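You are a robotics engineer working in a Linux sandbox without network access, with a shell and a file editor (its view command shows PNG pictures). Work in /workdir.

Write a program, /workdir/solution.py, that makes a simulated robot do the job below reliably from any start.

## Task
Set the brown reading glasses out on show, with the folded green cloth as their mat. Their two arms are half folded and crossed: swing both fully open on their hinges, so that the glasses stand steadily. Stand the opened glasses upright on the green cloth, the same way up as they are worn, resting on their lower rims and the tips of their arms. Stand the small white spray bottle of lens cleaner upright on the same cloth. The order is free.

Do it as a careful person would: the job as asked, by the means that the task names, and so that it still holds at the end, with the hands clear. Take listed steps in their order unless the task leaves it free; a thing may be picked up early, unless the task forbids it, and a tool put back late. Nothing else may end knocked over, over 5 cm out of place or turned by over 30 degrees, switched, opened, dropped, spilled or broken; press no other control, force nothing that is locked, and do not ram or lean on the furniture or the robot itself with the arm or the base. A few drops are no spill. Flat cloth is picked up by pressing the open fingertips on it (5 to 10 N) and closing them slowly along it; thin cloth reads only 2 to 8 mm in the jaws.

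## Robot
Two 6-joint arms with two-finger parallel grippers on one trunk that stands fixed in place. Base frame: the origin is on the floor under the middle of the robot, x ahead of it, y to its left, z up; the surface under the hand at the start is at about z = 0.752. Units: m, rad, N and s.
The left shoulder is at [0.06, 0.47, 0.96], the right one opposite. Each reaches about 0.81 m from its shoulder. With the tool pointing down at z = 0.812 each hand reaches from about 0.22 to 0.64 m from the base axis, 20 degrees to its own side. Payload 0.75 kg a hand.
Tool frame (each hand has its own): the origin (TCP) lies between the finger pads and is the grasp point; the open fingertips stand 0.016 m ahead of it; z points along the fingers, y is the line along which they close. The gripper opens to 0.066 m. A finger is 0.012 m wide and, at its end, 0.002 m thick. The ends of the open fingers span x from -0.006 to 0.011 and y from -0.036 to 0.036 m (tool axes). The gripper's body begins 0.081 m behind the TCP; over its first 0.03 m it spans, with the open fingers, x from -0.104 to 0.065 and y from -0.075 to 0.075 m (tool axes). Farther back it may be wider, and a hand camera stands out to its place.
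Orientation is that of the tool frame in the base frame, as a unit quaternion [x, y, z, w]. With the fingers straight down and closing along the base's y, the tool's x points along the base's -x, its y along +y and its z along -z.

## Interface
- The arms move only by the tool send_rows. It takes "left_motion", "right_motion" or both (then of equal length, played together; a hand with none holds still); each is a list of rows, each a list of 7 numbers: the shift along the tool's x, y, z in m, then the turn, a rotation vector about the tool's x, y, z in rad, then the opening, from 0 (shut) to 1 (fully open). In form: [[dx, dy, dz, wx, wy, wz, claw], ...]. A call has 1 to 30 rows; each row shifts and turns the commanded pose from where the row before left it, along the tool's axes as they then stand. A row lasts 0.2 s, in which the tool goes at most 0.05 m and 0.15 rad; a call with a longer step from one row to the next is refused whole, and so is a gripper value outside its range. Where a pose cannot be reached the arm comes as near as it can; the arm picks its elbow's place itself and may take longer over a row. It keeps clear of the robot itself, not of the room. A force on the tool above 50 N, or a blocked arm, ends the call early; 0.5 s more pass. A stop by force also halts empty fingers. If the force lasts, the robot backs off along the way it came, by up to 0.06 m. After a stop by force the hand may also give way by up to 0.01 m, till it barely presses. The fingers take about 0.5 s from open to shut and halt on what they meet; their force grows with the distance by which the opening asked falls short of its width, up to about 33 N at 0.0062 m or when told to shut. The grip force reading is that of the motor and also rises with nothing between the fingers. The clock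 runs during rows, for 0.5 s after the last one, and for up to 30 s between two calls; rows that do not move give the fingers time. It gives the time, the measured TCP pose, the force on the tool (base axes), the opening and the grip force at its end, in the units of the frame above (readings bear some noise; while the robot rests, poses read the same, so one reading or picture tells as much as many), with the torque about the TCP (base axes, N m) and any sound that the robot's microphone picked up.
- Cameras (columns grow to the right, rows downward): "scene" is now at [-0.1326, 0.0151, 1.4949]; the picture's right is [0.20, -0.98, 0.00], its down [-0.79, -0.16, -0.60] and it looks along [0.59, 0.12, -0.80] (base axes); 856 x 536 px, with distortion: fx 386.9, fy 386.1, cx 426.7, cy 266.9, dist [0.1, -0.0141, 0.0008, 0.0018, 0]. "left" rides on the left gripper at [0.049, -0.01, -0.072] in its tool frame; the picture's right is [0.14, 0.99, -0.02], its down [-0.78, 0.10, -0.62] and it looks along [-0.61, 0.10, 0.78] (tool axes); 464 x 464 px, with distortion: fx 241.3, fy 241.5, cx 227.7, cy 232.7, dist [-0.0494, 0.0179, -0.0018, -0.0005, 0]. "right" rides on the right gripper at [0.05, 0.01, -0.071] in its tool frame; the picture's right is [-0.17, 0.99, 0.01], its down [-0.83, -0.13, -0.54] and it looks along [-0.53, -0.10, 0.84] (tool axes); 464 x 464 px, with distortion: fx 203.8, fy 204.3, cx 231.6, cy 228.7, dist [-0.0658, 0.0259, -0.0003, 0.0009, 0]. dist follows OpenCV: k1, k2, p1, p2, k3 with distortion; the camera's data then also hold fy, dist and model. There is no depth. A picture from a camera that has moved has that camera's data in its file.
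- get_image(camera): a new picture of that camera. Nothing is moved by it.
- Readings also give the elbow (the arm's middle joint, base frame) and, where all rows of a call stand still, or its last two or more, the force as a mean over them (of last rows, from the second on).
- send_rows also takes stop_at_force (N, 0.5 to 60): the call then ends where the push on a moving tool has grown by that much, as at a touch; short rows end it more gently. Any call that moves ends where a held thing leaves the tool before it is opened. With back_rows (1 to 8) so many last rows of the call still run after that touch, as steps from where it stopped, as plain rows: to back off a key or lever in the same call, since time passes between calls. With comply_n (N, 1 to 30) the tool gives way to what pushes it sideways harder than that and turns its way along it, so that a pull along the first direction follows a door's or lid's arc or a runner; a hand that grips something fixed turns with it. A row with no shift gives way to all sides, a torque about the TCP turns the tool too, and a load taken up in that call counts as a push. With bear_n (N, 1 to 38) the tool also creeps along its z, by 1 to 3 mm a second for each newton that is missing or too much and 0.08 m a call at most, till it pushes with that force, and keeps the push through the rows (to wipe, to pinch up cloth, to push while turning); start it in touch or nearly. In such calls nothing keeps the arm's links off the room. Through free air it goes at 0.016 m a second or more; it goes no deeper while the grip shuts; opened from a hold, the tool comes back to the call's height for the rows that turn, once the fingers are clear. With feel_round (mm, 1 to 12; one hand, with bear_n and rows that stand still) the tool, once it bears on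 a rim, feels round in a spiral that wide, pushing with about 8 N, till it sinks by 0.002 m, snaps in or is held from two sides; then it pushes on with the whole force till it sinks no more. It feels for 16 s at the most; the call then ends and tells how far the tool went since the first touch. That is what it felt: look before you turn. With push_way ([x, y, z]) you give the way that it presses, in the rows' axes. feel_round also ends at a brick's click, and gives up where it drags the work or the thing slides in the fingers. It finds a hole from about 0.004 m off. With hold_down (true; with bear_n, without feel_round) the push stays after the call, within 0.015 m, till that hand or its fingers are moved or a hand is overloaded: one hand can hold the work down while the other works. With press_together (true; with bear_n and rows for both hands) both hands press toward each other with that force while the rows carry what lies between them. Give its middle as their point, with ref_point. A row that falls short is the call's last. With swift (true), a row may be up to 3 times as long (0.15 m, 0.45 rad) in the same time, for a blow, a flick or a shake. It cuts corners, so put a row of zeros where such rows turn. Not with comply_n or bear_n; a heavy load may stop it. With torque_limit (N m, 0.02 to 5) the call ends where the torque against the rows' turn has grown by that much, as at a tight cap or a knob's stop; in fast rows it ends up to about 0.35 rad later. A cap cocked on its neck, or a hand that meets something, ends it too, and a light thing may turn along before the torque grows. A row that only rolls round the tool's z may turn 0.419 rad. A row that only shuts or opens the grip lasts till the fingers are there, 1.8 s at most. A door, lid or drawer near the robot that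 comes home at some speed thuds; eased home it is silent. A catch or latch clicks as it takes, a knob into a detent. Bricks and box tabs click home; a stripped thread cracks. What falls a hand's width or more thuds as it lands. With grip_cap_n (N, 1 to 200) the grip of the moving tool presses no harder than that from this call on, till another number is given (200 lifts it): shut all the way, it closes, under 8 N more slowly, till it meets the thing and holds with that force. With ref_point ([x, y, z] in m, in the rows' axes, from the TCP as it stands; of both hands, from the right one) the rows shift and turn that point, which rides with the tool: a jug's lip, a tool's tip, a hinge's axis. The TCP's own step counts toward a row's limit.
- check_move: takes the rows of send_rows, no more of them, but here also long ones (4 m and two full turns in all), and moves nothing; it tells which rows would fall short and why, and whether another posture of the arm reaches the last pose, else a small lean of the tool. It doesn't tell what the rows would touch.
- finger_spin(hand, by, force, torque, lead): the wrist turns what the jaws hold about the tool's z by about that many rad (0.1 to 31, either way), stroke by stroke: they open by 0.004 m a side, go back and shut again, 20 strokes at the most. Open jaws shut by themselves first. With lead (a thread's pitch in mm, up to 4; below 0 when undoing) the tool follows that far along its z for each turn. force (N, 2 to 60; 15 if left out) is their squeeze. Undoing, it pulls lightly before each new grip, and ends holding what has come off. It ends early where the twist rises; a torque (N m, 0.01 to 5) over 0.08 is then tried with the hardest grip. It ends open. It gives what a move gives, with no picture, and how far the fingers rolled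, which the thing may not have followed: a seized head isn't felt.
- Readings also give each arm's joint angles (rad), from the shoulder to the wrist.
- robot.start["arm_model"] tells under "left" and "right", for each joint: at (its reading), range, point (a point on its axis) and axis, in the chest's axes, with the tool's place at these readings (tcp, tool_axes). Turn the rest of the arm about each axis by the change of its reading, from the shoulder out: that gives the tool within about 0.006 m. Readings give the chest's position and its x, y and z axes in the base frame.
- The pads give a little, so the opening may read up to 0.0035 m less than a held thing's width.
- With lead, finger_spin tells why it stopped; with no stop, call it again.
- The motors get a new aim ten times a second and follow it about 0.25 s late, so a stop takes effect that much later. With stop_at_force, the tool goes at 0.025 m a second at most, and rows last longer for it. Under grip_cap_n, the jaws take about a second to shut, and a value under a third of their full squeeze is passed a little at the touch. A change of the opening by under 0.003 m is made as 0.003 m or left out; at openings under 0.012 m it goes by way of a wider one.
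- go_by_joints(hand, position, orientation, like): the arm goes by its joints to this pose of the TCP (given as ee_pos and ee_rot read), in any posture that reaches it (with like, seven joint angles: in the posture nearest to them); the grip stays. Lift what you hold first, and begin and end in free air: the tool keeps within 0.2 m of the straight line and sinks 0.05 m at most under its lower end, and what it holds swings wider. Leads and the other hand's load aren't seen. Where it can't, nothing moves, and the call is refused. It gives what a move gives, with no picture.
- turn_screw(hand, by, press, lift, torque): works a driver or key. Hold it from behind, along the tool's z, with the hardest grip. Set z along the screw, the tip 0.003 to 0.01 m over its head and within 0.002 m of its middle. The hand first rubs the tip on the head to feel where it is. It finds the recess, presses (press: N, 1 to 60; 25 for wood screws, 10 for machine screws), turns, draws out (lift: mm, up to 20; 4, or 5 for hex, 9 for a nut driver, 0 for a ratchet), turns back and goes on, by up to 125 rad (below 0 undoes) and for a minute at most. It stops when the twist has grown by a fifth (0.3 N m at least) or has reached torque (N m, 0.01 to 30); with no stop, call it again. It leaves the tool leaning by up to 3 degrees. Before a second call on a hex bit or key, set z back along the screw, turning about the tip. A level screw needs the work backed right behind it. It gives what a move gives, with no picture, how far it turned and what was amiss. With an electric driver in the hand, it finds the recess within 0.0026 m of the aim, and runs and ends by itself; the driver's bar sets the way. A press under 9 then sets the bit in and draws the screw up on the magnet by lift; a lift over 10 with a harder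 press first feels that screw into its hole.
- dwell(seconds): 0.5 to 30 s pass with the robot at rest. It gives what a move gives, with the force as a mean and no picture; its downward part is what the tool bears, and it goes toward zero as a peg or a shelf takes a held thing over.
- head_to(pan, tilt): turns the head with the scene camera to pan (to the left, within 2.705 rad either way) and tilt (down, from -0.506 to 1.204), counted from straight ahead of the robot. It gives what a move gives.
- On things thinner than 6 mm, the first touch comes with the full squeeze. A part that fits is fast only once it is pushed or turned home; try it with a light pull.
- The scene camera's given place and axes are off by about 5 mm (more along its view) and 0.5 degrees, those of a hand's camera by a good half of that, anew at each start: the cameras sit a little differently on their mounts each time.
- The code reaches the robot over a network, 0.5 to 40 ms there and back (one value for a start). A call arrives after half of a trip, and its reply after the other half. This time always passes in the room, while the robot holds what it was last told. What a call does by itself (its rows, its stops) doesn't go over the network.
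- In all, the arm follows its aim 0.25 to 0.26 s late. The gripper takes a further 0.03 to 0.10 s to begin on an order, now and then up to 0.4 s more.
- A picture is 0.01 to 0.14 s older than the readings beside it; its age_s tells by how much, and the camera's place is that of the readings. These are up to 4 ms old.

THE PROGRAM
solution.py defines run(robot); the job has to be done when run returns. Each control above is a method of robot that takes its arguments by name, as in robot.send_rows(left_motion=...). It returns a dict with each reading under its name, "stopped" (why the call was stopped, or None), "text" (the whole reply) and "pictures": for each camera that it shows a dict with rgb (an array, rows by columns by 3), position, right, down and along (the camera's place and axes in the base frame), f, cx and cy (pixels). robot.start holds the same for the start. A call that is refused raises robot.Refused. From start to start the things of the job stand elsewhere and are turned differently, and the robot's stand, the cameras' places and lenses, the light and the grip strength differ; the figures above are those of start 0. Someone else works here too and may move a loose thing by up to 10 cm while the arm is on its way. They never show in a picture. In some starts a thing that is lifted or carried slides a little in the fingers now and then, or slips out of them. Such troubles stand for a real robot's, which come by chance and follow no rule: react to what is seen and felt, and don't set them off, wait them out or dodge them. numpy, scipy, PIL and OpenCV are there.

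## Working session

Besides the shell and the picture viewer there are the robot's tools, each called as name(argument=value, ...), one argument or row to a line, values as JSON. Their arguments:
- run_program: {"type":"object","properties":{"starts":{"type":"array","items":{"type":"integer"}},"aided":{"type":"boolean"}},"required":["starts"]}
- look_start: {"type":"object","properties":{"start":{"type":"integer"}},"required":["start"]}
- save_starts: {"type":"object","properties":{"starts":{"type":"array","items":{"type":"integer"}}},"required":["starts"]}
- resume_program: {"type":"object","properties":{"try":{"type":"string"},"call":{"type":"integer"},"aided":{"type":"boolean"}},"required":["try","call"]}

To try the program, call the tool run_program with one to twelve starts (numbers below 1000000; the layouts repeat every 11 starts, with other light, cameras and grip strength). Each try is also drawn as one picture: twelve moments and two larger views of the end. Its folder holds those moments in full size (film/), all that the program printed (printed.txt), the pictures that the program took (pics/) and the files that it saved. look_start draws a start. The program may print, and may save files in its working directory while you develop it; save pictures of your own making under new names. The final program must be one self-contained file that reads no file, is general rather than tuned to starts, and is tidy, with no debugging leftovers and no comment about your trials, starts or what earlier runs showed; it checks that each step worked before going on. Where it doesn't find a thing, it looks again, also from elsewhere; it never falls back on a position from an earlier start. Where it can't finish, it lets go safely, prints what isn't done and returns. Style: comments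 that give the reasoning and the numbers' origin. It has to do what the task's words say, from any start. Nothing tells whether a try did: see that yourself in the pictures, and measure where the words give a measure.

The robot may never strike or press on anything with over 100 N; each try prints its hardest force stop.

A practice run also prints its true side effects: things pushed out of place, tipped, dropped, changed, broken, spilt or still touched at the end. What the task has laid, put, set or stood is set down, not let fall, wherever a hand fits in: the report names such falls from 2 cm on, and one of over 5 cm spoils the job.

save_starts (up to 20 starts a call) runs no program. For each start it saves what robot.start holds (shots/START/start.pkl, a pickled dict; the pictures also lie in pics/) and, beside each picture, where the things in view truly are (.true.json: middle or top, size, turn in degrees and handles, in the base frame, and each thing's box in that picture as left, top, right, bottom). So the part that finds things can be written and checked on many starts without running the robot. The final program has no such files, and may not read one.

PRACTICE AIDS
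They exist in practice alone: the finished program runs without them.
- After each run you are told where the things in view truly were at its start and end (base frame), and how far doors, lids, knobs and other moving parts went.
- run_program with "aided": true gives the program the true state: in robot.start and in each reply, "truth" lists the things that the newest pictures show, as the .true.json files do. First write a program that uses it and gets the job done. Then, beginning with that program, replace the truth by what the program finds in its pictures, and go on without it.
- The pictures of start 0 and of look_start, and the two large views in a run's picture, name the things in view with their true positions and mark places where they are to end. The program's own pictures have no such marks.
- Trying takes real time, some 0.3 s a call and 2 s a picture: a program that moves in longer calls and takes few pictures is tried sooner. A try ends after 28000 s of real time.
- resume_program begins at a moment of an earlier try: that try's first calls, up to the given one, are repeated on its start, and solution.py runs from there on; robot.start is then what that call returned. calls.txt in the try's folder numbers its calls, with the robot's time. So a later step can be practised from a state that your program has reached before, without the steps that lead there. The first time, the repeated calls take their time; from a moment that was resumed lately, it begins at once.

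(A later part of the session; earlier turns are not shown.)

```bash
cd /workdir && cat dev/p5_plan.py
```

```text
# ---------------------------------------------------------------- planning
# Choices are weighed by costs: 0 is ideal, 1 is a real drawback, infinite is ruled out.

CARRY_HEIGHT = 0.035  # of a thing's foot over the desk: over the cloth, with room for the arms' errors
OVER_GLASSES = 0.072  # the same, to pass over the glasses on the cloth
# The cloth's loose layers give way under one side of the bottle and tip it. Pressed in with some 10 N,
# which takes a command this far down, they pack into a firm bed.
PRESS_DEPTH = {GLASSES: 0.0, BOTTLE: 0.0145}
REGRASP = 2.5  # the cost of having to set a thing down and take it anew
HELD_GAP = {GLASSES: 0.004, BOTTLE: 2 * BOTTLE.RADIUS}
OPEN_GAP = {GLASSES: 0.026, BOTTLE: FULL_GAP}


def in_order(costs):
    """Indices of the finite costs, the least first."""
    costs = np.asarray(costs)
    return [i for i in np.argsort(costs) if np.isfinite(costs[i])]


def penalty(room, wanted, least=0.0):
    """0 where there is the wanted room, rising to 1 at the least that will do, infinite below that."""
    return np.where(room < least, np.inf, np.clip((wanted - room) / (wanted - least), 0, None) ** 2)


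def level_poses(x, y, z, yaw):
    poses = np.tile(np.eye(4), (len(yaw), 1, 1))
    poses[:, 0, 3], poses[:, 1, 3], poses[:, 2, 3] = x, y, z
    poses[:, :3, :3] = Rotation.from_rotvec(np.outer(yaw, UP)).as_matrix()
    return poses


def block_gap(balls, *outside):
    """The least distance of balls from a block, given how far their centres lie outside each of its faces."""
    outside = np.array(outside)
    return (np.linalg.norm(np.maximum(outside, 0), axis=0) + np.minimum(outside.max(axis=0), 0)
            - balls[..., 3]).min(axis=-1)


class Chart:
    """The cheapest ways on which a hand can carry a thing level, over a grid of places and yaws.

    `poses` begins with the goals that were asked for and ends with the start."""
    STEP, TURN = 0.03, 15 * DEG

    def __init__(self, planner, shape, hand, hold, start, goals=(), height=CARRY_HEIGHT):
        self.hand, self.hold = hand, hold
        self.strain_at = lambda poses: planner.strain(shape, hand, hold, poses)
        x, y, yaw = grid_of(np.arange(0.21, 0.8, self.STEP), np.arange(-0.72, 0.73, self.STEP),
                            np.arange(0, 2 * np.pi - 0.01, self.TURN)).T
        grid = level_poses(x, y, planner.desk + height, yaw)
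        self.poses = np.array([*goals, *grid[planner.arms.room(hand, grid @ hold) > 0], start])
        self.strain = self.strain_at(self.poses)
        self.strain[-1] = min(self.strain[-1], 2)
        # In these measures, neighbours on the grid lie 1 apart.
        spots = np.column_stack([self.poses[:, :2, 3] / self.STEP, self.poses[:, :2, 0] / self.TURN])
        a, b = cKDTree(spots).query_pairs(1.75, output_type="ndarray").T
        joints = joints_for(hand, self.poses @ hold)
        swing = abs(joints[a] - joints[b]).max(axis=1)
        effort = 0.02 * (np.linalg.norm(spots[a] - spots[b], axis=1) + swing) * (1 + 2 * (self.strain[a] + self.strain[b]))
        good = np.isfinite(effort) & (swing < 0.7)  # more than that is a flip of the wrist
        graph = csr_matrix((effort[good] + 1e-9, (a[good], b[good])), shape=(len(spots),) * 2)
        way, self.before = dijkstra(graph, directed=False, indices=len(spots) - 1, return_predecessors=True)
        self.costs = way + self.strain

    def way_to(self, index):
        """Tool poses from the start to this one of the poses, with corners cut where that does no harm."""
        nodes = [index]
        while self.before[nodes[0]] >= 0:
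            nodes.insert(0, self.before[nodes[0]])
        way = [self.poses[-1]]
        while len(nodes) > 1:
            for ahead in range(len(nodes) - 1, 0, -1):
                leg = np.array(line(self.poses[nodes[0]], self.poses[nodes[ahead]], 0.018, 0.09))
                swing = abs(np.diff(joints_for(self.hand, [way[-1], *leg] @ self.hold), axis=0)).max()
                if swing < 0.3 and self.strain_at(leg).max() < self.strain[nodes[:ahead + 1]].max() + 0.05:
                    break
            way, nodes = [*way, *leg], nodes[ahead:]
        return way @ self.hold


class Planner:
    """Chooses poses and ways from what is believed; it moves nothing."""

    def __init__(self, arms):
        self.arms, self.belief = arms, arms.belief
        self.found_at = {}  # where glasses and bottle stood first: the desk is free round these places

    @property
    def desk(self):
        return self.belief["desk"][0]

    def pose(self, shape):
        return self.belief.pose(shape.name, self.arms)

    def size(self, shape):
        return self.belief[shape.name][6]

    def hold_of(self, shape, hand):
        """The tool's pose in the axes of the thing it holds."""
        return inverse(self.pose(shape)) @ self.arms.true_tool(hand)

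    # ------------------------------------------------------------ keeping clear

    def thing_balls(self, but=None):
        return np.vstack([np.zeros((0, 4))] + [moved_balls(self.pose(s), s.balls(self.belief[s.name]))
                                               for s in (GLASSES, BOTTLE) if s is not but and s.name in self.belief])

    def arm_wire(self, part):
        """Points (as balls) along an arm of the glasses as it is folded now, in the glasses' axes."""
        state, lengths = self.belief["glasses"], np.linspace(0, 1, 20)
        wire = GLASSES.bent(state[None], GLASSES.arm_points(part, lengths), np.full(len(lengths), part))[0]
        return np.column_stack([wire * state[6], 0 * lengths])

    def arm_now(self, hand):
        return arm_balls(hand, self.arms.true_tool(hand), self.arms.gaps[hand])

    def clearance(self, balls, obstacles):
        """The least distance of an arm's balls from the robot's plate, the desk and other balls."""
        x, _, z, radius = np.moveaxis(balls, -1, 0)
        desk = (z - radius - self.desk - 0.005)[..., FINGER_BALLS:].min(axis=-1)
        return np.min([block_gap(balls, x - PLATFORM_EDGE, z - PLATFORM_TOP), desk, ball_gap(balls, obstacles)], axis=0)

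    def crowding(self, balls):
        """The cost of nearing the crowded part of the desk.

        Behind the things and off to their sides stand cases and gadgets up to 0.1 high,
        and a shelf overhangs from 0.22 up."""
        x, y, z, _ = np.moveaxis(balls, -1, 0)
        places = np.array(list(self.found_at.values()) or [[0.5, 0.0]])
        far, middle = places.mean(axis=0)
        aside = np.ptp(places[:, 1]) / 2 + 0.19 - abs(y - middle)
        gap = np.min([block_gap(balls, far + 0.1 - x, z - self.desk - 0.09),
                      block_gap(balls, far - 0.13 - x, aside, z - self.desk - 0.1),
                      block_gap(balls, far + 0.06 - x, self.desk + 0.22 - z)], axis=0)
        return (np.clip(0.025 - gap, 0, None) / 0.025) ** 2

    def hazard(self, hand, poses, gap, obstacles, wanted=0.03, least=0.005):
        balls = arm_balls(hand, poses, gap)
        return (penalty(self.arms.room(hand, poses), 0.12) + penalty(self.clearance(balls, obstacles), wanted, least)
                + self.crowding(balls))

    def strain(self, shape, hand, hold, poses):
        """What speaks against holding a thing at these poses."""
        obstacles, balls = self.thing_balls(but=shape), moved_balls(poses, shape.balls(self.belief[shape.name]))
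        plate = block_gap(balls, balls[..., 0] - PLATFORM_EDGE, PLATFORM_UNDERSIDE - balls[..., 2]) + 0.005
        return (self.hazard(hand, poses @ hold, HELD_GAP[shape] + 0.02, obstacles) + self.crowding(balls)
                + penalty(np.minimum(ball_gap(balls, obstacles), plate), 0.035, 0.008))

    def swing(self, hand, pose, gap):
        """Joint angles that take an empty hand to a pose, arching as high as it takes to stay clear."""
        start, end = self.arms.true_joints(hand), joints_for(hand, pose)
        obstacles = np.vstack([self.thing_balls(), self.arm_now(OTHER[hand])])
        ways = []
        for first, last, aside in itertools.product((0, 0.12, 0.25, 0.45), (0, 0.12, 0.25, 0.45), (0, 0.3)):
            inward = aside * JOINT_SIGNS[hand][0]  # away from the shelf
            corners = [start, start + [inward, -first, 0, 0, 0, 0], end + [inward, -last, 0, 0, 0, 0], end]
            corners[1:3] = np.clip(corners[1:3], np.minimum(JOINT_LOW, start), np.maximum(JOINT_HIGH, start))
            path = np.vstack([np.linspace(a, b, int(np.linalg.norm((b - a) * [1.8, 1.8, 1.3, 1, 1, 1]) / 0.13) + 2)[1:]
                              for a, b in zip(corners, corners[1:])])
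            balls = arm_balls(hand, [tool_at(hand, q) for q in path], gap)
            risk = (np.clip(0.05 - self.clearance(balls, obstacles), 0, None) / 0.02) ** 2 + self.crowding(balls)
            ways.append((risk.max() + 0.1 * risk.sum() + 0.3 * (first + last + 2 * aside), path))
        return min(ways, key=lambda way: way[0])[1]

    def poor_view(self, shape, hand, eyes):
        """What speaks against measuring a thing from these poses of a hand's camera."""
        state, pose = self.belief[shape.name], self.pose(shape)
        points, _, parts = (a[::4] for a in shape.outline(np.array([1.0, 0, 1])))
        points = apply(pose, shape.bent(state[None], points, parts)[0] * state[6])
        rays = points - eyes[:, None, :3, 3]
        balls = np.vstack([self.arm_now(OTHER[hand]), self.thing_balls(but=GLASSES if shape is CLOTH else shape)])
        centres = balls[:, :3] - eyes[:, None, :3, 3]
        along = np.clip(unit(rays) @ centres.transpose(0, 2, 1), 0, np.linalg.norm(rays, axis=2, keepdims=True) - 0.02)
        aside = np.linalg.norm(unit(rays)[:, :, None] * along[..., None] - centres[:, None], axis=-1)
        hidden = (aside < balls[:, 3]).any(axis=2) | ~self.arms.cameras[hand].shows(rays @ eyes[:, :3, :3])
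        costs = 3 * hidden.mean(axis=1) + 3 * np.max([hidden[:, parts == part].mean(axis=1) for part in set(parts)], axis=0)
        if shape is GLASSES:  # with the front seen edge on, upper and lower rims get mixed up
            costs += 3 * np.clip(0.35 - abs(unit(rays[:, parts == 0].mean(axis=1)) @ pose[:3, 1]), 0, None)
        return costs

    def viewpoint(self, hand, target, distance, slope, shape=None, prefer=None, shun=()):
        """Cost and pose of a hand for a look at a point: near the pose `prefer`, away from the places `shun`."""
        way, mount = heading(target - SHOULDER[hand]), self.arms.cameras[hand].mount
        grid = grid_of((-0.8, -0.4, 0, 0.4, 0.8), np.arange(0.1, 1.2, 0.2), np.arange(-2.5, 2.6, 0.5), (1, 1.25, 1.6, 2))
        poses = np.array([pose_of(target, leaning(way + turn, lean, roll))
                          @ pose_of(-mount[:3, 3] - self.arms.sights[hand] * distance * farther)
                          for turn, lean, roll, farther in grid])
        prefer = self.arms.true_tool(hand) if prefer is None else prefer
        eyes = (poses @ mount)[:, :3, 3]
        hazard = self.hazard(hand, poses, FULL_GAP, np.vstack([self.thing_balls(), self.arm_now(OTHER[hand])]), 0.06, 0.025)
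        costs = (np.where(hazard < 4, 2 * hazard, np.inf)
                 + np.clip(self.desk + 0.14 - poses[:, 2, 3], 0, None) / 0.02  # over a bottle, wherever it stands
                 + (self.poor_view(shape, hand, poses @ mount) if shape else 0)
                 + 3 * (grid[:, 3] - 1) + 4 * abs(unit(eyes - target)[:, 2] - np.sin(slope))
                 + 0.3 * abs(joints_for(hand, poses) - joints_for(hand, prefer)).sum(axis=1))
        for place in shun:
            costs += np.clip(0.12 - np.linalg.norm(eyes - place, axis=1), 0, None) / 0.02
        return costs.min(), poses[costs.argmin()]

    # ------------------------------------------------------------ places

    def on_cloth(self, points):
        """How far points lie inside the edge of the cloth's top layer."""
        corners = CLOTH.TOP_LAYER * self.size(CLOTH)
        inward = unit(np.roll(corners, -1, axis=0) - corners)[:, ::-1] * [1, -1]
        return (apply(inverse(self.pose(CLOTH)), points)[..., :2] @ inward.T - (corners * inward).sum(axis=1)).min(axis=-1)

    def margin(self, shape, poses):
        """How far all that a thing stands on lies inside the cloth's edge."""
        feet = moved_balls(poses, shape.FEET * self.size(shape))
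        return (self.on_cloth(feet[..., :3]) - feet[..., 3]).min(axis=-1)

    def goals(self, shape):
        """Poses at which the thing could stand on the cloth, and their costs."""
        cloth = self.pose(CLOTH)
        x, y, z = cloth[:3, 3] + UP * CLOTH.TOP * self.size(CLOTH)
        yaws = heading(cloth[:3, 0]) + np.arange(0, 360, 5) * DEG
        if shape is GLASSES:
            # Opened, they are nearly as long as the cloth, so each yaw has one best place.
            dx, dy = grid_of(*[np.linspace(-0.021, 0.021, 29)] * 2).T
            poses = np.array([level_poses(x + dx, y + dy, z, np.full(len(dx), yaw)) for yaw in yaws])
            poses = poses @ pose_of(-GLASSES.FEET[:, :3].mean(axis=0) * self.size(shape))
            margins = self.margin(shape, poses)
            return poses[np.arange(len(yaws)), margins.argmax(axis=1)], (margins.max() - margins.max(axis=1)) / 0.002
        dx, dy, yaws = grid_of(*[np.linspace(-0.03, 0.03, 5)] * 2, yaws[::3]).T
        poses = level_poses(x + dx, y + dy, z, yaws)
        apart = ball_gap(moved_balls(poses, shape.balls(self.belief[shape.name])), self.thing_balls(but=shape))
        return poses, penalty(np.minimum(self.margin(shape, poses), apart), 0.05, 0.012)

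    def landing(self, shape, hand, tools):
        """What speaks against setting a thing down with the hand at these poses, and backing out."""
        obstacles = self.thing_balls(but=shape)
        return np.maximum(self.hazard(hand, tools, OPEN_GAP[shape], obstacles, least=0.008),
                          np.minimum(self.hazard(hand, backed(tools, 0.06), OPEN_GAP[shape], obstacles), 2))

    def to_cloth(self, shape, hand, hold, start):
        """Cost, chart and goal's index for taking a held thing to above its place on the cloth."""
        goals, costs = self.goals(shape)
        costs = (np.where(costs < REGRASP, costs, np.inf)
                 + self.landing(shape, hand, shifted(goals, -UP * PRESS_DEPTH[shape]) @ hold))
        plans = []
        for height in (CARRY_HEIGHT, OVER_GLASSES) if shape is BOTTLE else (CARRY_HEIGHT,):
            chart = Chart(self, shape, hand, hold, start, shifted(goals, UP * (height - CLOTH.TOP)), height)
            total = costs + chart.costs[:len(goals)] + (height - CARRY_HEIGHT) / 0.05
            plans.append((total.min(), chart, total.argmin()))
        return min(plans, key=lambda plan: plan[0])

    def to_spare_place(self, shape, hand, yaw):
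        """Chart and index of a bare place on the desk, as near as may be to where both hands reach well."""
        chart = Chart(self, shape, hand, self.hold_of(shape, hand), self.pose(shape))
        balls = moved_balls(chart.poses, shape.balls(self.belief[shape.name]))
        off_cloth = -(self.on_cloth(balls[..., :3]) + balls[..., 3]).max(axis=1)
        down = shifted(chart.poses, -UP * CARRY_HEIGHT) @ chart.hold
        costs = (chart.costs + np.clip((0.03 if shape is GLASSES else 0.09) - off_cloth, 0, None) / 0.005
                 + np.minimum(self.landing(shape, hand, down), 20)
                 + np.linalg.norm((chart.poses[:, :2, 3] - [0.35, 0]) * [1.5, 1], axis=1) / 0.08
                 + abs(np.sin(heading(chart.poses[:, :3, 0].T) - yaw)))
        return chart, costs.argmin()

    # ------------------------------------------------------------ grasps

    def grasps(self, shape, to_open):
        """Families of like holds (tool poses in the thing's axes), each with the holds' costs."""
        size = self.size(shape)
        if shape is GLASSES:
            # Across the bridge. Leaning out of the lenses' plane tips the glasses. Leaning within
            # it is harmless, and makes room for the other hand if an arm is to be opened.
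            across, arms = np.arange(-16, 21, 4), np.vstack([self.arm_wire(part) for part in GLASSES.SIDES])
            for along, roll in itertools.product((-46, -36, -18, 0, 18, 36, 46), (0, np.pi)):
                holds = np.array([pose_of(GLASSES.GRASP * size, rot_x(a * DEG) @ leaning(0, along * DEG, roll))
                                  for a in across])
                room = ball_gap(hand_balls(holds, OPEN_GAP[shape]), arms)
                yield holds, (((abs(along) - 38 * to_open) / 38) ** 2 + abs(across / 10) ** 1.5
                              + np.minimum(penalty(room, 0.018, 0.012), 10)
                              + max(along * np.cos(roll) / 55, 0) ** 2)  # on the underside the camera nears the hinge
            return
        # Round the upper body, with the jaws level. A bottle that lies can only be taken from its upper side.
        up = self.pose(shape)[2, :3]
        ways, rolls = (np.arange(0, 360, 15) * DEG, [0]) if up[2] > 0.7 else ([heading(-up)], [0, np.pi])
        for lean, roll in itertools.product((15, 30, 45, 60), rolls):
            yield (np.array([pose_of(BOTTLE.GRASP * size + 0.004 * up, leaning(way, lean * DEG, roll)) for way in ways]),
                   np.full(len(ways), ((lean - 30) / 30) ** 2))

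    def levelled(self, pose, hold, height):
        """The pose of a grasped thing once it is turned upright about the fingers, at this height."""
        tool, axis = pose @ hold, pose[:3, 2]
        turn = rot_of(unit(np.cross(axis, UP)) * np.arccos(np.clip(axis[2], -1, 1)))
        pose = pose_of(tool[:3, 3], turn @ tool[:3, :3]) @ inverse(hold)
        return shifted(pose, UP * (self.desk + height - pose[2, 3]))

    def lift(self, shape, hand, hold):
        """Cost and tool poses of raising a thing upright.

        To be within the arm's range, a far one may have to be drawn nearer, and one that lies swung round."""
        pose = self.pose(shape)
        rise, height, turns = (0.02, CARRY_HEIGHT, [0]) if pose[2, 2] > 0.7 else (0.08, OVER_GLASSES, range(-150, 151, 30))
        raised, upright = shifted(pose @ hold, UP * rise), self.levelled(pose, hold, height)
        inward, choices = unit(SHOULDER[hand] - pose[:3, 3]) * [1, 1, 0], []
        for pull, turn in grid_of((0, 0.03, 0.06, 0.12, 0.18), turns):
            way = line(raised, shifted(upright, inward * pull) @ pose_of(rot=rot_z(turn * DEG)) @ hold)
            strain = self.strain(shape, hand, hold, way @ inverse(hold)).max()
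            choices.append((strain + 0.01 * len(way) + 3 * pull, line(pose @ hold, raised) + way))
        return min(choices, key=lambda choice: choice[0])

    def choose_grasp(self, shape, part=None):
        """The hand and hold that serve best for all that follows; `part` is an arm to be opened first."""
        pose, obstacles = self.pose(shape), self.thing_balls(but=shape)
        choices = []
        for hand in HANDS:
            for holds, costs in self.grasps(shape, part is not None):
                costs = costs + np.max([self.hazard(hand, poses, OPEN_GAP[shape], obstacles) for poses in (
                    pose @ holds, backed(pose @ holds, 0.07), shifted(pose @ holds, UP * CARRY_HEIGHT))], axis=0)
                choices.append((costs.min(), hand, holds[costs.argmin()]))
        best, least = None, np.inf
        for cost, hand, hold in sorted(choices, key=lambda choice: choice[0])[:10]:
            if cost < least:
                strain, way = self.lift(shape, hand, hold)
                cost, start = cost + min(strain, 10) / 2, way[-1] @ inverse(hold)
            if cost < least:
                cost += min(self.to_cloth(shape, hand, hold, start)[0], REGRASP / 2 if part else REGRASP)
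            if cost < least and part:
                cost += min(self.to_push(part, hand, hold, start)[0], 3 * REGRASP)
            if cost < least:
                best, least = (hand, hold), cost
        if best is None:
            raise Setback(f"no hand reaches the {shape.name}")
        return best

    # ------------------------------------------------------------ opening an arm of the glasses

    def push_path(self, part, axes, length, beyond):
        """Poses, in the glasses' axes, of shut fingers that open an arm by pushing at this length from its hinge.

        They are: above the arms, down inside this one, five round the hinge to the stop and
        `beyond` (m) farther, off the arm again, and above. `axes` may hold many tool orientations."""
        state, side = self.belief["glasses"], GLASSES.SIDES[part]
        size, fold = state[6], max(state[SIZE + part], 0)
        hinge = (GLASSES.HINGE * [side, 1, 1] - UP * np.interp(length, *GLASSES.ARM[:, ::2].T)) * size
        # Where the fingers' four outer edges cross the level of the TCP, which is that of the arm.
        corners = np.vstack([c[1::2] for c in finger_corners(0.0)]) @ np.swapaxes(axes, -1, -2)
        tips, roots = corners[..., [0, 1, 4, 5], :], corners[..., [2, 3, 6, 7], :]
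        section = tips + (roots - tips) * np.clip(tips[..., 2:] / (tips - roots)[..., 2:], 0, 1)

        def inside(angle, distance):
            outward, along = rot_z(side * angle)[:, 0] * side, rot_z(side * angle)[:, 1]
            poses = np.tile(np.eye(4), axes.shape[:-2] + (1, 1))
            poses[..., :3, :3] = axes
            poses[..., :3, 3] = (hinge + along * length * size
                                 - outward * ((section @ outward).max(axis=-1, keepdims=True) + distance))
            return poses

        arc = [inside(fold * (1 - t), -beyond * t) for t in np.linspace(0, 1, 5)]
        poses = [inside(fold, 0.007), *arc, inside(0, 0.012)]
        return np.stack([backed(poses[0], 0.055), *poses, backed(poses[-1], 0.055)], axis=-3)

    def pushes(self, part, hold):
        """The pushes that keep best clear of the holding hand and the other arm: key poses, lengths and costs."""
        axes = np.array([leaning(*angles) for angles in grid_of(range(-195, 16, 15), (30, 38, 45, 52), range(0, 360, 15)) * DEG])
        lengths = np.array([0.5, 0.57, 0.65, 0.74])  # beyond these the arm curves down
        paths = np.concatenate([self.push_path(part, axes, length, 0.004)[:, [0, 1, 4, 6, 8]] for length in lengths])
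        lengths, balls = np.repeat(lengths, len(axes)), hand_balls(paths[:, 1:4], 0.0)
        costs = (3 * penalty(ball_gap(balls, hand_balls(hold, HELD_GAP[GLASSES])).min(axis=1), 0.035, 0.017)
                 + 2 * penalty(ball_gap(balls[:, :, :FINGER_BALLS], self.arm_wire(3 - part)).min(axis=1), 0.012, 0.001)
                 + 2 * (1 + paths[:, 0, 2, 2]) + lengths.max() - lengths)  # steep fingers and a long lever
        best = in_order(costs)[:120]
        return paths[best], lengths[best], costs[best]

    def to_push(self, part, holder, hold, start):
        """Cost, chart and index of where to hold the glasses, and the other hand's axes and length for the push."""
        pusher, chart = OTHER[holder], Chart(self, GLASSES, holder, hold, start)
        paths, lengths, costs = self.pushes(part, hold)
        best = (np.inf, chart, None, None, None)
        between_hands = np.where(abs(chart.poses[:, 1, 3]) < 0.2, chart.costs, np.inf)
        for index in in_order(between_hands) if len(paths) else []:
            if chart.costs[index] + costs[0] > best[0]:
                break
            poses = chart.poses[index] @ paths
            totals = chart.costs[index] + costs + penalty(self.arms.room(pusher, poses).min(axis=1), 0.22, 0.05)
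            for i in in_order(totals)[:2]:
                if totals[i] < best[0] and np.ptp(joints_for(pusher, poses[i]), axis=0).max() < 1.2:
                    obstacles = np.vstack([self.thing_balls(but=GLASSES),
                                           arm_balls(holder, chart.poses[index] @ hold, HELD_GAP[GLASSES])[-6:]])
                    total = totals[i] + self.hazard(pusher, poses[i], 0.0, obstacles).max()
                    if total < best[0]:
                        best = (total, chart, index, paths[i, 0, :3, :3], lengths[i])
        return best
```

```bash
cd /workdir && cat dev/p1_kin.py dev/p2_body.py dev/p4_arms.py
```

```text
"""Open the reading glasses and stand them, with the spray bottle, on the green cloth."""
import copy
import itertools

import cv2
import numpy as np
from scipy.linalg import block_diag
from scipy.sparse import csr_matrix
from scipy.sparse.csgraph import dijkstra
from scipy.spatial import cKDTree
from scipy.spatial.transform import Rotation

# ---------------------------------------------------------------- geometry
# Poses are 4 x 4 matrices in the base frame; lengths are in m, angles in rad.

DEG = np.pi / 180
UP = np.array([0.0, 0.0, 1.0])


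def unit(v):
    v = np.asarray(v, float)
    return v / (np.linalg.norm(v, axis=-1, keepdims=True) + 1e-12)


def wrap(angle):
    return (angle + np.pi) % (2 * np.pi) - np.pi


def heading(v):
    return np.arctan2(v[1], v[0])


def rot_x(a):
    c, s = np.cos(a), np.sin(a)
    return np.array([[1, 0, 0], [0, c, -s], [0, s, c]])


def rot_y(a):
    c, s = np.cos(a), np.sin(a)
    return np.array([[c, 0, s], [0, 1, 0], [-s, 0, c]])


def rot_z(a):
    c, s = np.cos(a), np.sin(a)
    return np.array([[c, -s, 0], [s, c, 0], [0, 0, 1]])


def rot_of(vector):
    return cv2.Rodrigues(np.array(vector, float))[0]


def vector_of(rot):
    return Rotation.from_matrix(rot).as_rotvec()


def pose_of(place=(0, 0, 0), rot=None):
    pose = np.eye(4)
    pose[:3, 3] = place
    if rot is not None:
        pose[:3, :3] = rot
    return pose


def nudge(six):
    """The pose for a shift and a rotation vector."""
    return pose_of(six[:3], rot_of(six[3:6]))


def inverse(pose):
    return pose_of(-pose[:3, :3].T @ pose[:3, 3], pose[:3, :3].T)


def apply(pose, points):
    return np.asarray(points) @ pose[:3, :3].T + pose[:3, 3]


def shifted(pose, by):
    return pose_of(by) @ pose


def backed(pose, distance):
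    """The tool drawn back along its fingers."""
    return pose @ pose_of([0, 0, -distance])


def line(start, end, step=0.02, turn=0.1):
    """Poses along the straight way from start (left out) to end."""
    shift, spin = end[:3, 3] - start[:3, 3], vector_of(end[:3, :3] @ start[:3, :3].T)
    count = int(max(np.linalg.norm(shift) / step, np.linalg.norm(spin) / turn)) + 1
    return [pose_of(start[:3, 3] + shift * t, rot_of(spin * t) @ start[:3, :3])
            for t in np.arange(1, count + 1) / count]


def grid_of(*values):
    return np.array(list(itertools.product(*values)))


def leaning(way, lean, roll=0.0):
    """Tool axes with the fingers leaning from straight down toward the heading `way`.

    At roll 0 the hand's camera is on the underside."""
    return rot_z(way) @ rot_y(np.pi - lean) @ rot_z(roll)


# ---------------------------------------------------------------- the arms' build
# Lengths and ranges are those of robot.start["arm_model"]. The left arm counts its
# three rolling joints the other way round; with those signs undone both arms are alike.

HANDS = ("left", "right")
OTHER = {"left": "right", "right": "left"}
SHOULDER = {"left": np.array([0.06, 0.47, 0.96]), "right": np.array([0.06, -0.47, 0.96])}
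JOINT_SIGNS = {"left": np.array([-1, 1, 1, -1, 1, -1]), "right": np.ones(6)}
UPPER_ARM, FOREARM, WRIST_TO_TCP, ELBOW_CRANK = 0.3058, 0.3, 0.1998, 0.1959
FULL_GAP = 0.066
REACH = 0.78  # from the shoulder, with elbow and wrist still a little bent
# The joints' ranges less a margin. The elbow stays short of full stretch and the wrist
# stays bent one way, because rows fall short in the singular postures.
JOINT_LOW = np.array([-2.0, -1.0, 0.55, -2.3, 0.25, -2.93])
JOINT_HIGH = np.array([2.0, 1.19, 2.7, 2.3, 2.1, 2.93])


def links(hand, q):
    """Elbow, wrist and tool pose at the joint angles q."""
    waist = rot_z(q[0])
    elbow = SHOULDER[hand] + waist @ rot_y(q[1] + ELBOW_CRANK)[:, 2] * UPPER_ARM
    forearm = waist @ rot_y(q[1] + q[2])
    wrist = elbow + forearm[:, 2] * FOREARM
    tool = forearm @ rot_z(q[3]) @ rot_y(q[4]) @ rot_z(q[5])
    return elbow, wrist, pose_of(wrist + tool[:, 2] * WRIST_TO_TCP, tool)


def tool_at(hand, q):
    return links(hand, q)[2]


def joints_for(hand, poses):
    """Joint angles for one or many tool poses, elbow up. Out of reach, the elbow comes out stretched."""
    poses = np.asarray(poses)
    x, y, z = np.moveaxis(poses[..., :3, 3] - WRIST_TO_TCP * poses[..., :3, 2] - SHOULDER[hand], -1, 0)
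    span, slope, waist = np.sqrt(x * x + y * y + z * z), np.arctan2(np.hypot(x, y), z), np.arctan2(y, x)
    excess = UPPER_ARM ** 2 - FOREARM ** 2
    upper = slope - np.arccos(np.clip((span ** 2 + excess) / (2 * UPPER_ARM * span), -1, 1))
    fore = slope + np.arccos(np.clip((span ** 2 - excess) / (2 * FOREARM * span), -1, 1))
    cw, sw, cf, sf = np.cos(waist), np.sin(waist), np.cos(fore), np.sin(fore)
    forearm_axes = np.array([[cw * cf, sw * cf, -sf], [-sw, cw, 0 * cw], [cw * sf, sw * sf, cf]])
    m = np.einsum("ij...,...jk->ik...", forearm_axes, poses[..., :3, :3])
    return np.stack([waist, upper - ELBOW_CRANK, fore - upper + ELBOW_CRANK, np.arctan2(m[1, 2], m[0, 2]),
                     np.arctan2(np.hypot(m[0, 2], m[1, 2]), m[2, 2]), np.arctan2(m[2, 1], -m[2, 0])], axis=-1)


def joint_room(q):
    """How far the tightest joint is from the end of its allowed range."""
    return np.minimum(q - JOINT_LOW, JOINT_HIGH - q).min(axis=-1)


def finger_corners(gap):
    """Corners of the two wedge-shaped fingers in tool axes, as the hand cameras show them."""
    sections = [(0.017, -0.007, 0.008, 0.003), (-0.055, -0.023, 0.023, 0.033)]  # z, x, x, thickness
    return [np.array([[x, side * (gap / 2 + y), z] for z, low, high, thick in sections
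                      for x in (low, high) for y in (0, thick)]) for side in (1, -1)]


def moved_balls(poses, balls):
    """Balls (x, y, z, radius), carried to one or many poses."""
    poses = np.asarray(poses)
    centres = balls[:, :3] @ np.swapaxes(poses[..., :3, :3], -1, -2) + poses[..., None, :3, 3]
    return np.concatenate([centres, np.broadcast_to(balls[:, 3:], centres.shape[:-1] + (1,))], axis=-1)


def hand_balls(poses, gap):
    """Balls that cover a hand: fingers, rail, camera, bracket and wrist."""
    balls = [[0, side * (gap / 2 + y), z, r] for y, z, r in
             ((0.001, 0.007, 0.009), (0.003, -0.02, 0.017), (0.008, -0.055, 0.026)) for side in (1, -1)]
    balls += [[0, side * y, z, r] for y, z, r in ((0.058, -0.095, 0.025), (0.023, -0.1, 0.033)) for side in (1, -1)]
    balls += [[0.052, 0, -0.085, 0.018], [-0.08, 0, -0.11, 0.034], [-0.045, 0, -0.135, 0.025],
              [0, 0, -0.15, 0.042], [0, 0, -0.2, 0.045]]
    return moved_balls(poses, np.array(balls))


FINGER_BALLS = 6  # the first so many of the balls are the fingers'


def arm_balls(hand, poses, gap):
    """Balls that cover a hand and its forearm."""
    poses = np.asarray(poses)
    q = joints_for(hand, poses)
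    waist, fore = q[..., 0], q[..., 1] + q[..., 2]
    along = np.stack([np.cos(waist) * np.sin(fore), np.sin(waist) * np.sin(fore), np.cos(fore), 0 * fore], axis=-1)
    balls = hand_balls(poses, gap)
    return np.concatenate([balls, balls[..., -1:, :] - along[..., None, :] * np.linspace(0.06, FOREARM, 5)[:, None]],
                          axis=-2)


def ball_gap(a, b):
    """The least distance between two sets of balls (or between many pairs of sets)."""
    a, b = a[..., :, None, :], b[..., None, :, :]
    return (np.linalg.norm(a[..., :3] - b[..., :3], axis=-1) - a[..., 3] - b[..., 3]).min(axis=(-1, -2), initial=1.0)


# ---------------------------------------------------------------- moving

class Setback(Exception):
    """A step did not work out; the job looks at how things stand and goes on from there."""


# Friction leaves each joint short of its command by about this much (from the readings).
DEAD_BAND = np.array([0.0025, 0.019, 0.007, 0.003, 0.003, 0.003])
MOST_LEAD = DEAD_BAND + 0.012  # allows for more friction, yet presses only lightly on whatever blocks a hand


class Arms:
    """Moves the hands to true poses, making up for the believed offsets and for friction."""

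    def __init__(self, robot):
        self.robot = robot
        self.read(robot.start)
        self.belief = Belief(self.joints)
        self.lead = {hand: np.zeros(6) for hand in HANDS}  # command less reading, by joint
        self.opening = {hand: FULL_GAP for hand in HANDS}
        # How each hand's camera sits, and what it sees past its open fingers.
        self.cameras = {hand: View(hand, robot.start["pictures"][hand], self.joints, self.tools, self.opening)
                        for hand in HANDS}
        self.sights = {hand: self.cameras[hand].clear_sight() for hand in HANDS}

    def read(self, reply):
        self.reply = reply
        self.tools = {h: pose_of(reply[h + "_ee_pos"], Rotation.from_quat(reply[h + "_ee_rot"]).as_matrix())
                      for h in HANDS}
        self.joints = {h: np.delete(reply[h + "_joint angles"], 2) * JOINT_SIGNS[h] for h in HANDS}
        self.gaps = {h: reply[h + "_finger_gap"] for h in HANDS}

    def true_joints(self, hand):
        return self.belief.true_joints(hand, self.joints[hand])

    def true_tool(self, hand):
        return self.belief.correction(hand, self.joints[hand]) @ self.tools[hand]

    def room(self, hand, poses):
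        """The joints' room at true poses; below 0 they can't be taken."""
        return joint_room(joints_for(hand, poses) - self.belief[hand][:6])

    def picture(self, camera):
        picture = self.robot.get_image(camera=camera)["pictures"][camera]
        view = View(camera, picture, self.joints, self.tools, self.gaps)
        self.belief.begin(view)
        return view

    def turn_head(self, pan, tilt):
        self.read(self.robot.head_to(pan=pan, tilt=tilt))

    def send(self, hand, rows, **options):
        for first in range(0, len(rows), 30):
            try:
                self.read(self.robot.send_rows(**{hand + "_motion": rows[first:first + 30]}, **options))
            except self.robot.Refused as refusal:
                raise Setback(f"a move was refused: {refusal}") from refusal
            if self.reply["stopped"]:
                self.lead[hand] = np.zeros(6)
                raise Setback(f"the {hand} hand was stopped: {self.reply['stopped']}")

    def play(self, hand, path, opening=None):
        """Go through these true joint angles, each joint's command leading it by its dead band."""
        if opening is not None:
            self.opening[hand] = opening
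        start = resting = joints_for(hand, self.tools[hand])
        command, rows = tool_at(hand, start + self.lead[hand]), []
        lead = np.clip(self.lead[hand], -MOST_LEAD, MOST_LEAD)
        for true in path:
            q = 2 * true - self.belief.true_joints(hand, true)
            way = np.sign(q - resting) * (abs(q - resting) > 0.002)
            # A joint that goes on a little the same way keeps the lead that it has shown to need.
            needed = np.where(abs(q - start) < 0.03, np.maximum(way * lead, DEAD_BAND), DEAD_BAND)
            lead, resting = np.where(way, way * needed, lead), np.where(way, q, resting)
            for pose in line(command, tool_at(hand, resting + lead), 0.048, 0.145):
                step = inverse(command) @ pose
                rows.append([*step[:3, 3].tolist(), *vector_of(step[:3, :3]).tolist(), self.opening[hand] / FULL_GAP])
                command = pose
        self.send(hand, rows)
        lag = resting - joints_for(hand, self.tools[hand])
        # After a long move, the lag is rather a change of sag than a strain in the joints.
        self.lead[hand] = lead + lag * (abs(resting - start)[:3].max() < 0.15 or abs(lag).max() > 0.03)
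        miss = inverse(self.tools[hand]) @ command
        if np.linalg.norm(miss[:3, 3]) > 0.045 or np.linalg.norm(vector_of(miss[:3, :3])) > 0.2:
            raise Setback(f"the {hand} hand fell short of its aim")

    def follow(self, hand, poses, opening=None):
        self.play(hand, joints_for(hand, poses), opening)

    def straight(self, hand, pose, step=0.015, opening=None, within=None):
        """Go straight to a pose; with `within`, correct until the fingers are that near to it."""
        self.follow(hand, line(self.true_tool(hand), pose, step), opening)
        for _ in range(3 if within else 0):
            if np.linalg.norm((self.true_tool(hand) - pose)[:3, 3]) > within:
                self.follow(hand, [pose, pose])

    def grip(self, hand, openings, **options):
        """Take the fingers through these openings, one to a row."""
        self.opening[hand] = float(openings[-1])
        self.send(hand, [[0.0] * 6 + [float(gap) / FULL_GAP] for gap in openings], **options)
```

```bash
cd /workdir && cat dev/tail.py dev/exp3.py dev/t.py; wc -l dev/sim.py dev/t16.py dev/t24.py; ls runs | tail -5
```

```text
# ======== development hooks (not part of the final program)
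import pickle as _pk, time as _time, traceback as _tb
def _true_state(T,name):
    if name=='glasses':
        l,r=T['reading glasses left temple'],T['reading glasses right temple']
        a,b=np.array(l['pivot']),np.array(r['pivot']); D=np.linalg.norm(a-b); X=unit(a-b); Z=np.array(l['axis']); Z=unit(Z-X*(Z@X))
        R=np.c_[X,np.cross(Z,X),Z]@rot_x(1.4*DEG)
        return np.r_[pose_state(pose_of((a+b)/2-R@[0,-.3,.231]*D,R),np.zeros(6)),D,l['now']*DEG,r['now']*DEG]
    if name=='bottle':
        b=T['spray bottle']; return np.r_[b['centre'][:2],b['foot_top_z'][0],0,0,b['tilt']*DEG,max(b['size'])/.083]
    c=T['folded cleaning cloth']; k=np.array(c['corners'])[:,:2]; e1=(k[1]-k[0]+k[2]-k[3])/2; e2=(k[2]-k[1]+k[3]-k[0])/2
    if np.linalg.norm(e1)>np.linalg.norm(e2): e1,e2=e2,e1
    s=(np.linalg.norm(e1)+np.linalg.norm(e2))/(.1486+.167)
    return np.r_[k.mean(0),c['centre'][2]-.01*s,heading(e1),0,0,s]
import builtins as _b
_trace=None; _sb=[]
def print(*a,**k):
    global _trace
    if 'file' in k: return _b.print(*a,**k)
    if _trace is None: _trace=open('trace.txt','w')
    _b.print(*a,file=_trace,flush=True); t=str(a[0])
    if '!!' in t: a=(t,str(a[1])[:260])
    if t.startswith('Setb'):
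        _sb.append(1)
        if len(_sb)>5: return
    if not t.startswith((' ','#')) or '!!' in t: _b.print(*([f'@{_spy.n}'] if t.startswith('Setb') else []),*a)
def _f(v,n=1): return '['+' '.join(f'{a:.{n}f}' for a in np.ravel(v))+']'
def _fs(d,n=0):
    d=np.array(d); return _f(np.r_[d[:3]*1e3,wrap(d[3:6])/DEG,d[6]*(1e3 if len(d)>7 else 100),d[7:]/DEG],n)
class _Spy:
    def __init__(s,r): s.r=r; s.start=r.start; s.Refused=r.Refused; s.last=r.start; s.log=[]; s.cmd={}; s.lead=[]; s.truth={}; s.n=0; s.calls=open('moves.txt','w')
    def __getattr__(s,k):
        def call(**kw):
            s.n+=1; rep=getattr(s.r,k)(**kw)
            if k=='get_image':
                s.truth={t['name']:t for t in rep.get('truth') or []}; c=kw['camera']; B=_job.belief
                s.log.append(dict(cam=c,n=s.n,pic=dict(rep['pictures'][c]),truth=s.truth,belief=(B.x.copy(),B.cov.copy(),dict(B.at),dict(B.holder)),read={k:v for k,v in s.last.items() if k not in('pictures','text','truth')}))
            elif 'left_ee_pos' in rep:
                s.last=rep
                extra=[l for l in rep['text'].split('\n') if not l.startswith(('left_','right_','time_s','chest','head','left joints','right joints','stops so far'))]  
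                if extra: print(f'#{s.n} !!',extra)
                for h in HANDS:
                    T=lambda r:pose_of(r[h+'_ee_pos'],Rotation.from_quat(r[h+'_ee_rot']).as_matrix()); c=s.cmd.setdefault(h,T(s.start))
                    for row in kw.get(h+'_motion',[]): c=c@pose_of(row[:3],rot_of(row[3:6]))
                    s.cmd[h]=T(rep) if rep['stopped'] else c
                    if h+'_motion' in kw: s.lead.append((s.n,h,joints_for(h,c),joints_for(h,T(rep))))
                    if h+'_motion' in kw: print(s.n,rep['time_s'],h,len(kw[h+'_motion']),rep[h+'_ee_pos'],rep[h+'_joint angles'],'F',rep[h+'_wrist_force'],'gap',rep[h+'_finger_gap'],rep[h+'_grasp_force'],'other',rep[OTHER[h]+'_finger_gap'],file=s.calls,flush=True)
            return rep
        return call
def _wrap(cls,name,after=None):
    f=getattr(cls,name,None)
    if f is None: return
    def g(self,*a,**k):
        if after is None: print(f"#{_spy.n} t={_spy.last['time_s']:.0f} {name}",*[getattr(x,'name',x) for x in a if isinstance(x,(str,int,np.integer,Shape))])
        r=f(self,*a,**k)
        if after: after(self,a,r)
        return r
    setattr(cls,name,g)
def _acc(B,a,r):
    sh,v=a[0],a[1]; st=np.r_[pose_state(B.pose(sh.name,v),np.zeros(6)),B[sh.name][6:]]; o='      ok '+_fs(st)
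    try:
        t=_true_state(_spy.truth,sh.name); d=st-t
        if sh is CLOTH: d[3]=wrap(2*d[3])/2
        if sh is BOTTLE: d[3]=0
        o+=' err '+_fs(d,1)+(' fold '+_f(t[7:]/DEG) if sh is GLASSES else '')
    except KeyError: pass
    print(o)
def _mat(B,a,f):
    print(f"   #{_spy.n} {a[1].camera[0]}:{a[0].name} sup {f.support():.2f} seen {f.share_seen():.2f} sur {f.surprise:.1f} L{f.likeness:.2f}",_f([f.support(p) for p in np.unique(f.parts)],2),'gaps',_f([a[1].gaps[h]*1e3 for h in HANDS]))
    _spy.log[-1].setdefault('fits',[]).append((a[0].name,f.state,B.eye(a[1]))); _spy.log[-1].setdefault('before',[]).append((B.x.copy(),B.cov.astype('float64'),dict(B.at),dict(B.holder)))
_wrap(Belief,'accept',_acc); _wrap(Belief,'match',_mat)
_wrap(Lookout,'search',lambda s,a,r: print(f'   #{_spy.n} search',a[0].name,a[1].camera,[f'{f.merit():.2f}/{f.support():.2f}@'+_f(f.state[:2],2)+'L'*int(f.state[5]>1) for f in r[:3]]))
_wrap(Planner,'to_push',lambda s,a,r: print('   push',a[1],f'{r[0]:.2f}',*([] if r[2] is None else [_f(r[1].poses[r[2]][:3,3],2),round(heading(r[1].poses[r[2]][:3,0])/DEG),'z',_f(r[3][:,2],2),'x',_f(r[3][:,0],2),r[4]])))
_wrap(Planner,'to_cloth',lambda s,a,r: print('   cloth',a[1],f'{r[0]:.2f}',_f(a[2][:3,2],2),f'h{r[1].poses[-2][2,3]-s.desk:.3f}'))
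_wrap(Planner,'choose_grasp',lambda s,a,r: print('   grasp',r[0],'z',_f(r[1][:3,2],2),'x',_f(r[1][:3,0],2)))
for _n in ('pick_up','open_arm','stand_on_cloth','put_down','free_hands','set_aside','let_go'): _wrap(Job,_n)
_wrap(Lookout,'find')
def run(robot):
    global _spy,_job
    _spy=_Spy(robot); t=_time.process_time()
    try: _job=Job(_spy); _job.run()
    except Exception: print(_tb.format_exc()[-900:])
    try:
        _spy.get_image(camera='scene'); T=_spy.truth; g,c,b=[_true_state(T,n) for n in ('glasses','cloth','bottle')]
        if np.cos(c[3]-_job.belief['cloth'][3])<0: c[3]+=np.pi
        _job.belief.x[_job.belief.at['cloth']]=c
        print('TRUE feet',_f(_job.planner.on_cloth(apply(state_pose(g),GLASSES.FEET[:,:3]*g[6]))*1e3,0),'z',round((g[2]-c[2])*1e3),'tilt',_f(g[4:6]/DEG,0),'fold',_f(g[7:]/DEG),'bottle tilt',round(b[5]/DEG),'in',round(_job.planner.on_cloth(b[:3])*1e3))
    except Exception: pass
    print('cpu',round(_time.process_time()-t),'desk',round(_job.planner.desk,4),*[_f(_job.belief[h][:6]/DEG) for h in HANDS])
    for e in _spy.log: e['pic']['rgb']=cv2.imencode('.png',e['pic']['rgb'])[1]
    _pk.dump(_spy.lead,open('lead.pkl','wb')); _pk.dump(_spy.log,open('log.pkl','wb'))
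def _run(self):
    L,P=self.lookout,self.planner
    for sh in THINGS: L.find(sh)
    rng=np.random.default_rng(int(abs(self.belief['cloth'][0])*1e6)); spots=rng.permutation(grid_of(*[(-.039,-.013,.013,.039)]*2)); k=rng.integers(9); res=open('res.txt','w'); cur={}
    def goals(shape):
        x,y,z=apply(P.pose(CLOTH),np.r_[cur['s'],0]); z=P.pose(CLOTH)[2,3]+CLOTH.TOP*P.size(CLOTH)-cur['bed']; yaws=np.arange(0,360,15)*DEG
        return level_poses(x,y,z,yaws),0*yaws
    P.goals=goals; rel=self.release
    def tb():
        _spy.get_image(camera='scene'); _spy.log.pop(); return _spy.truth.get('spray bottle') or (_spy.get_image(camera=OTHER[cur['h']]),_spy.truth.get('spray bottle',{}))[1]
    def release(sh,h):
        cur['h']=h
        if P.on_cloth(L.middle(BOTTLE))<0: return rel(sh,h)
        a=tb(); rel(sh,h); b=tb()
        print(cur['s']*1e3,cur['bed'],PRESS_DEPTH[BOTTLE],a.get('tilt'),b.get('tilt',99),round((b.get('centre',[0]*3)[2]-a['centre'][2])*1e3),_spy.n,file=res,flush=True)
    self.release=release
    for s in spots:
        k+=1; cur['s']=s; cur['bed'],PRESS_DEPTH[BOTTLE]=VAR[k%len(VAR)]
        try:
            if BOTTLE in L.lost and not L.find(BOTTLE): break
            if CLOTH in L.lost and not L.find(CLOTH): break
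            self.stand_on_cloth(BOTTLE,self.pick_up(BOTTLE))
        except Setback as e:
            print('Setback:',e)
            if 'no hand' in str(e): break
            self.free_hands()
        del _spy.log[:-25]
Job.run=_run
VAR=[(-.001,.0145),(.002,.0145),(-.001,.007),(0,0.0001)]
import sys,re
d,a,b=sys.argv[1],int(sys.argv[2]),int(sys.argv[3]); n=0; out=[]
for l in open(f'runs/{d}/trace.txt'):
    m=re.match(r'\s*#(\d+)',l)
    if m: n=int(m.group(1))
    if a<=n<=b:
        l=re.sub(r' gaps \[(.*?)\]',lambda m:' g'+min(m.group(1).split(),key=float),l.rstrip()).replace(' L1.00','').replace('glasses','gl')
        if l.startswith('      ok'): out[-1]+=' ok'+l[8:]
        elif len(sys.argv)>4 or not l.startswith(('   cloth','   push')): out.append(l.strip())
print('\n'.join(o[:215] for o in out))
  74 dev/sim.py
  17 dev/t16.py
  12 dev/t24.py
 103 total
027_start105
028_start0
028_start100
028_start105
028_start4
```

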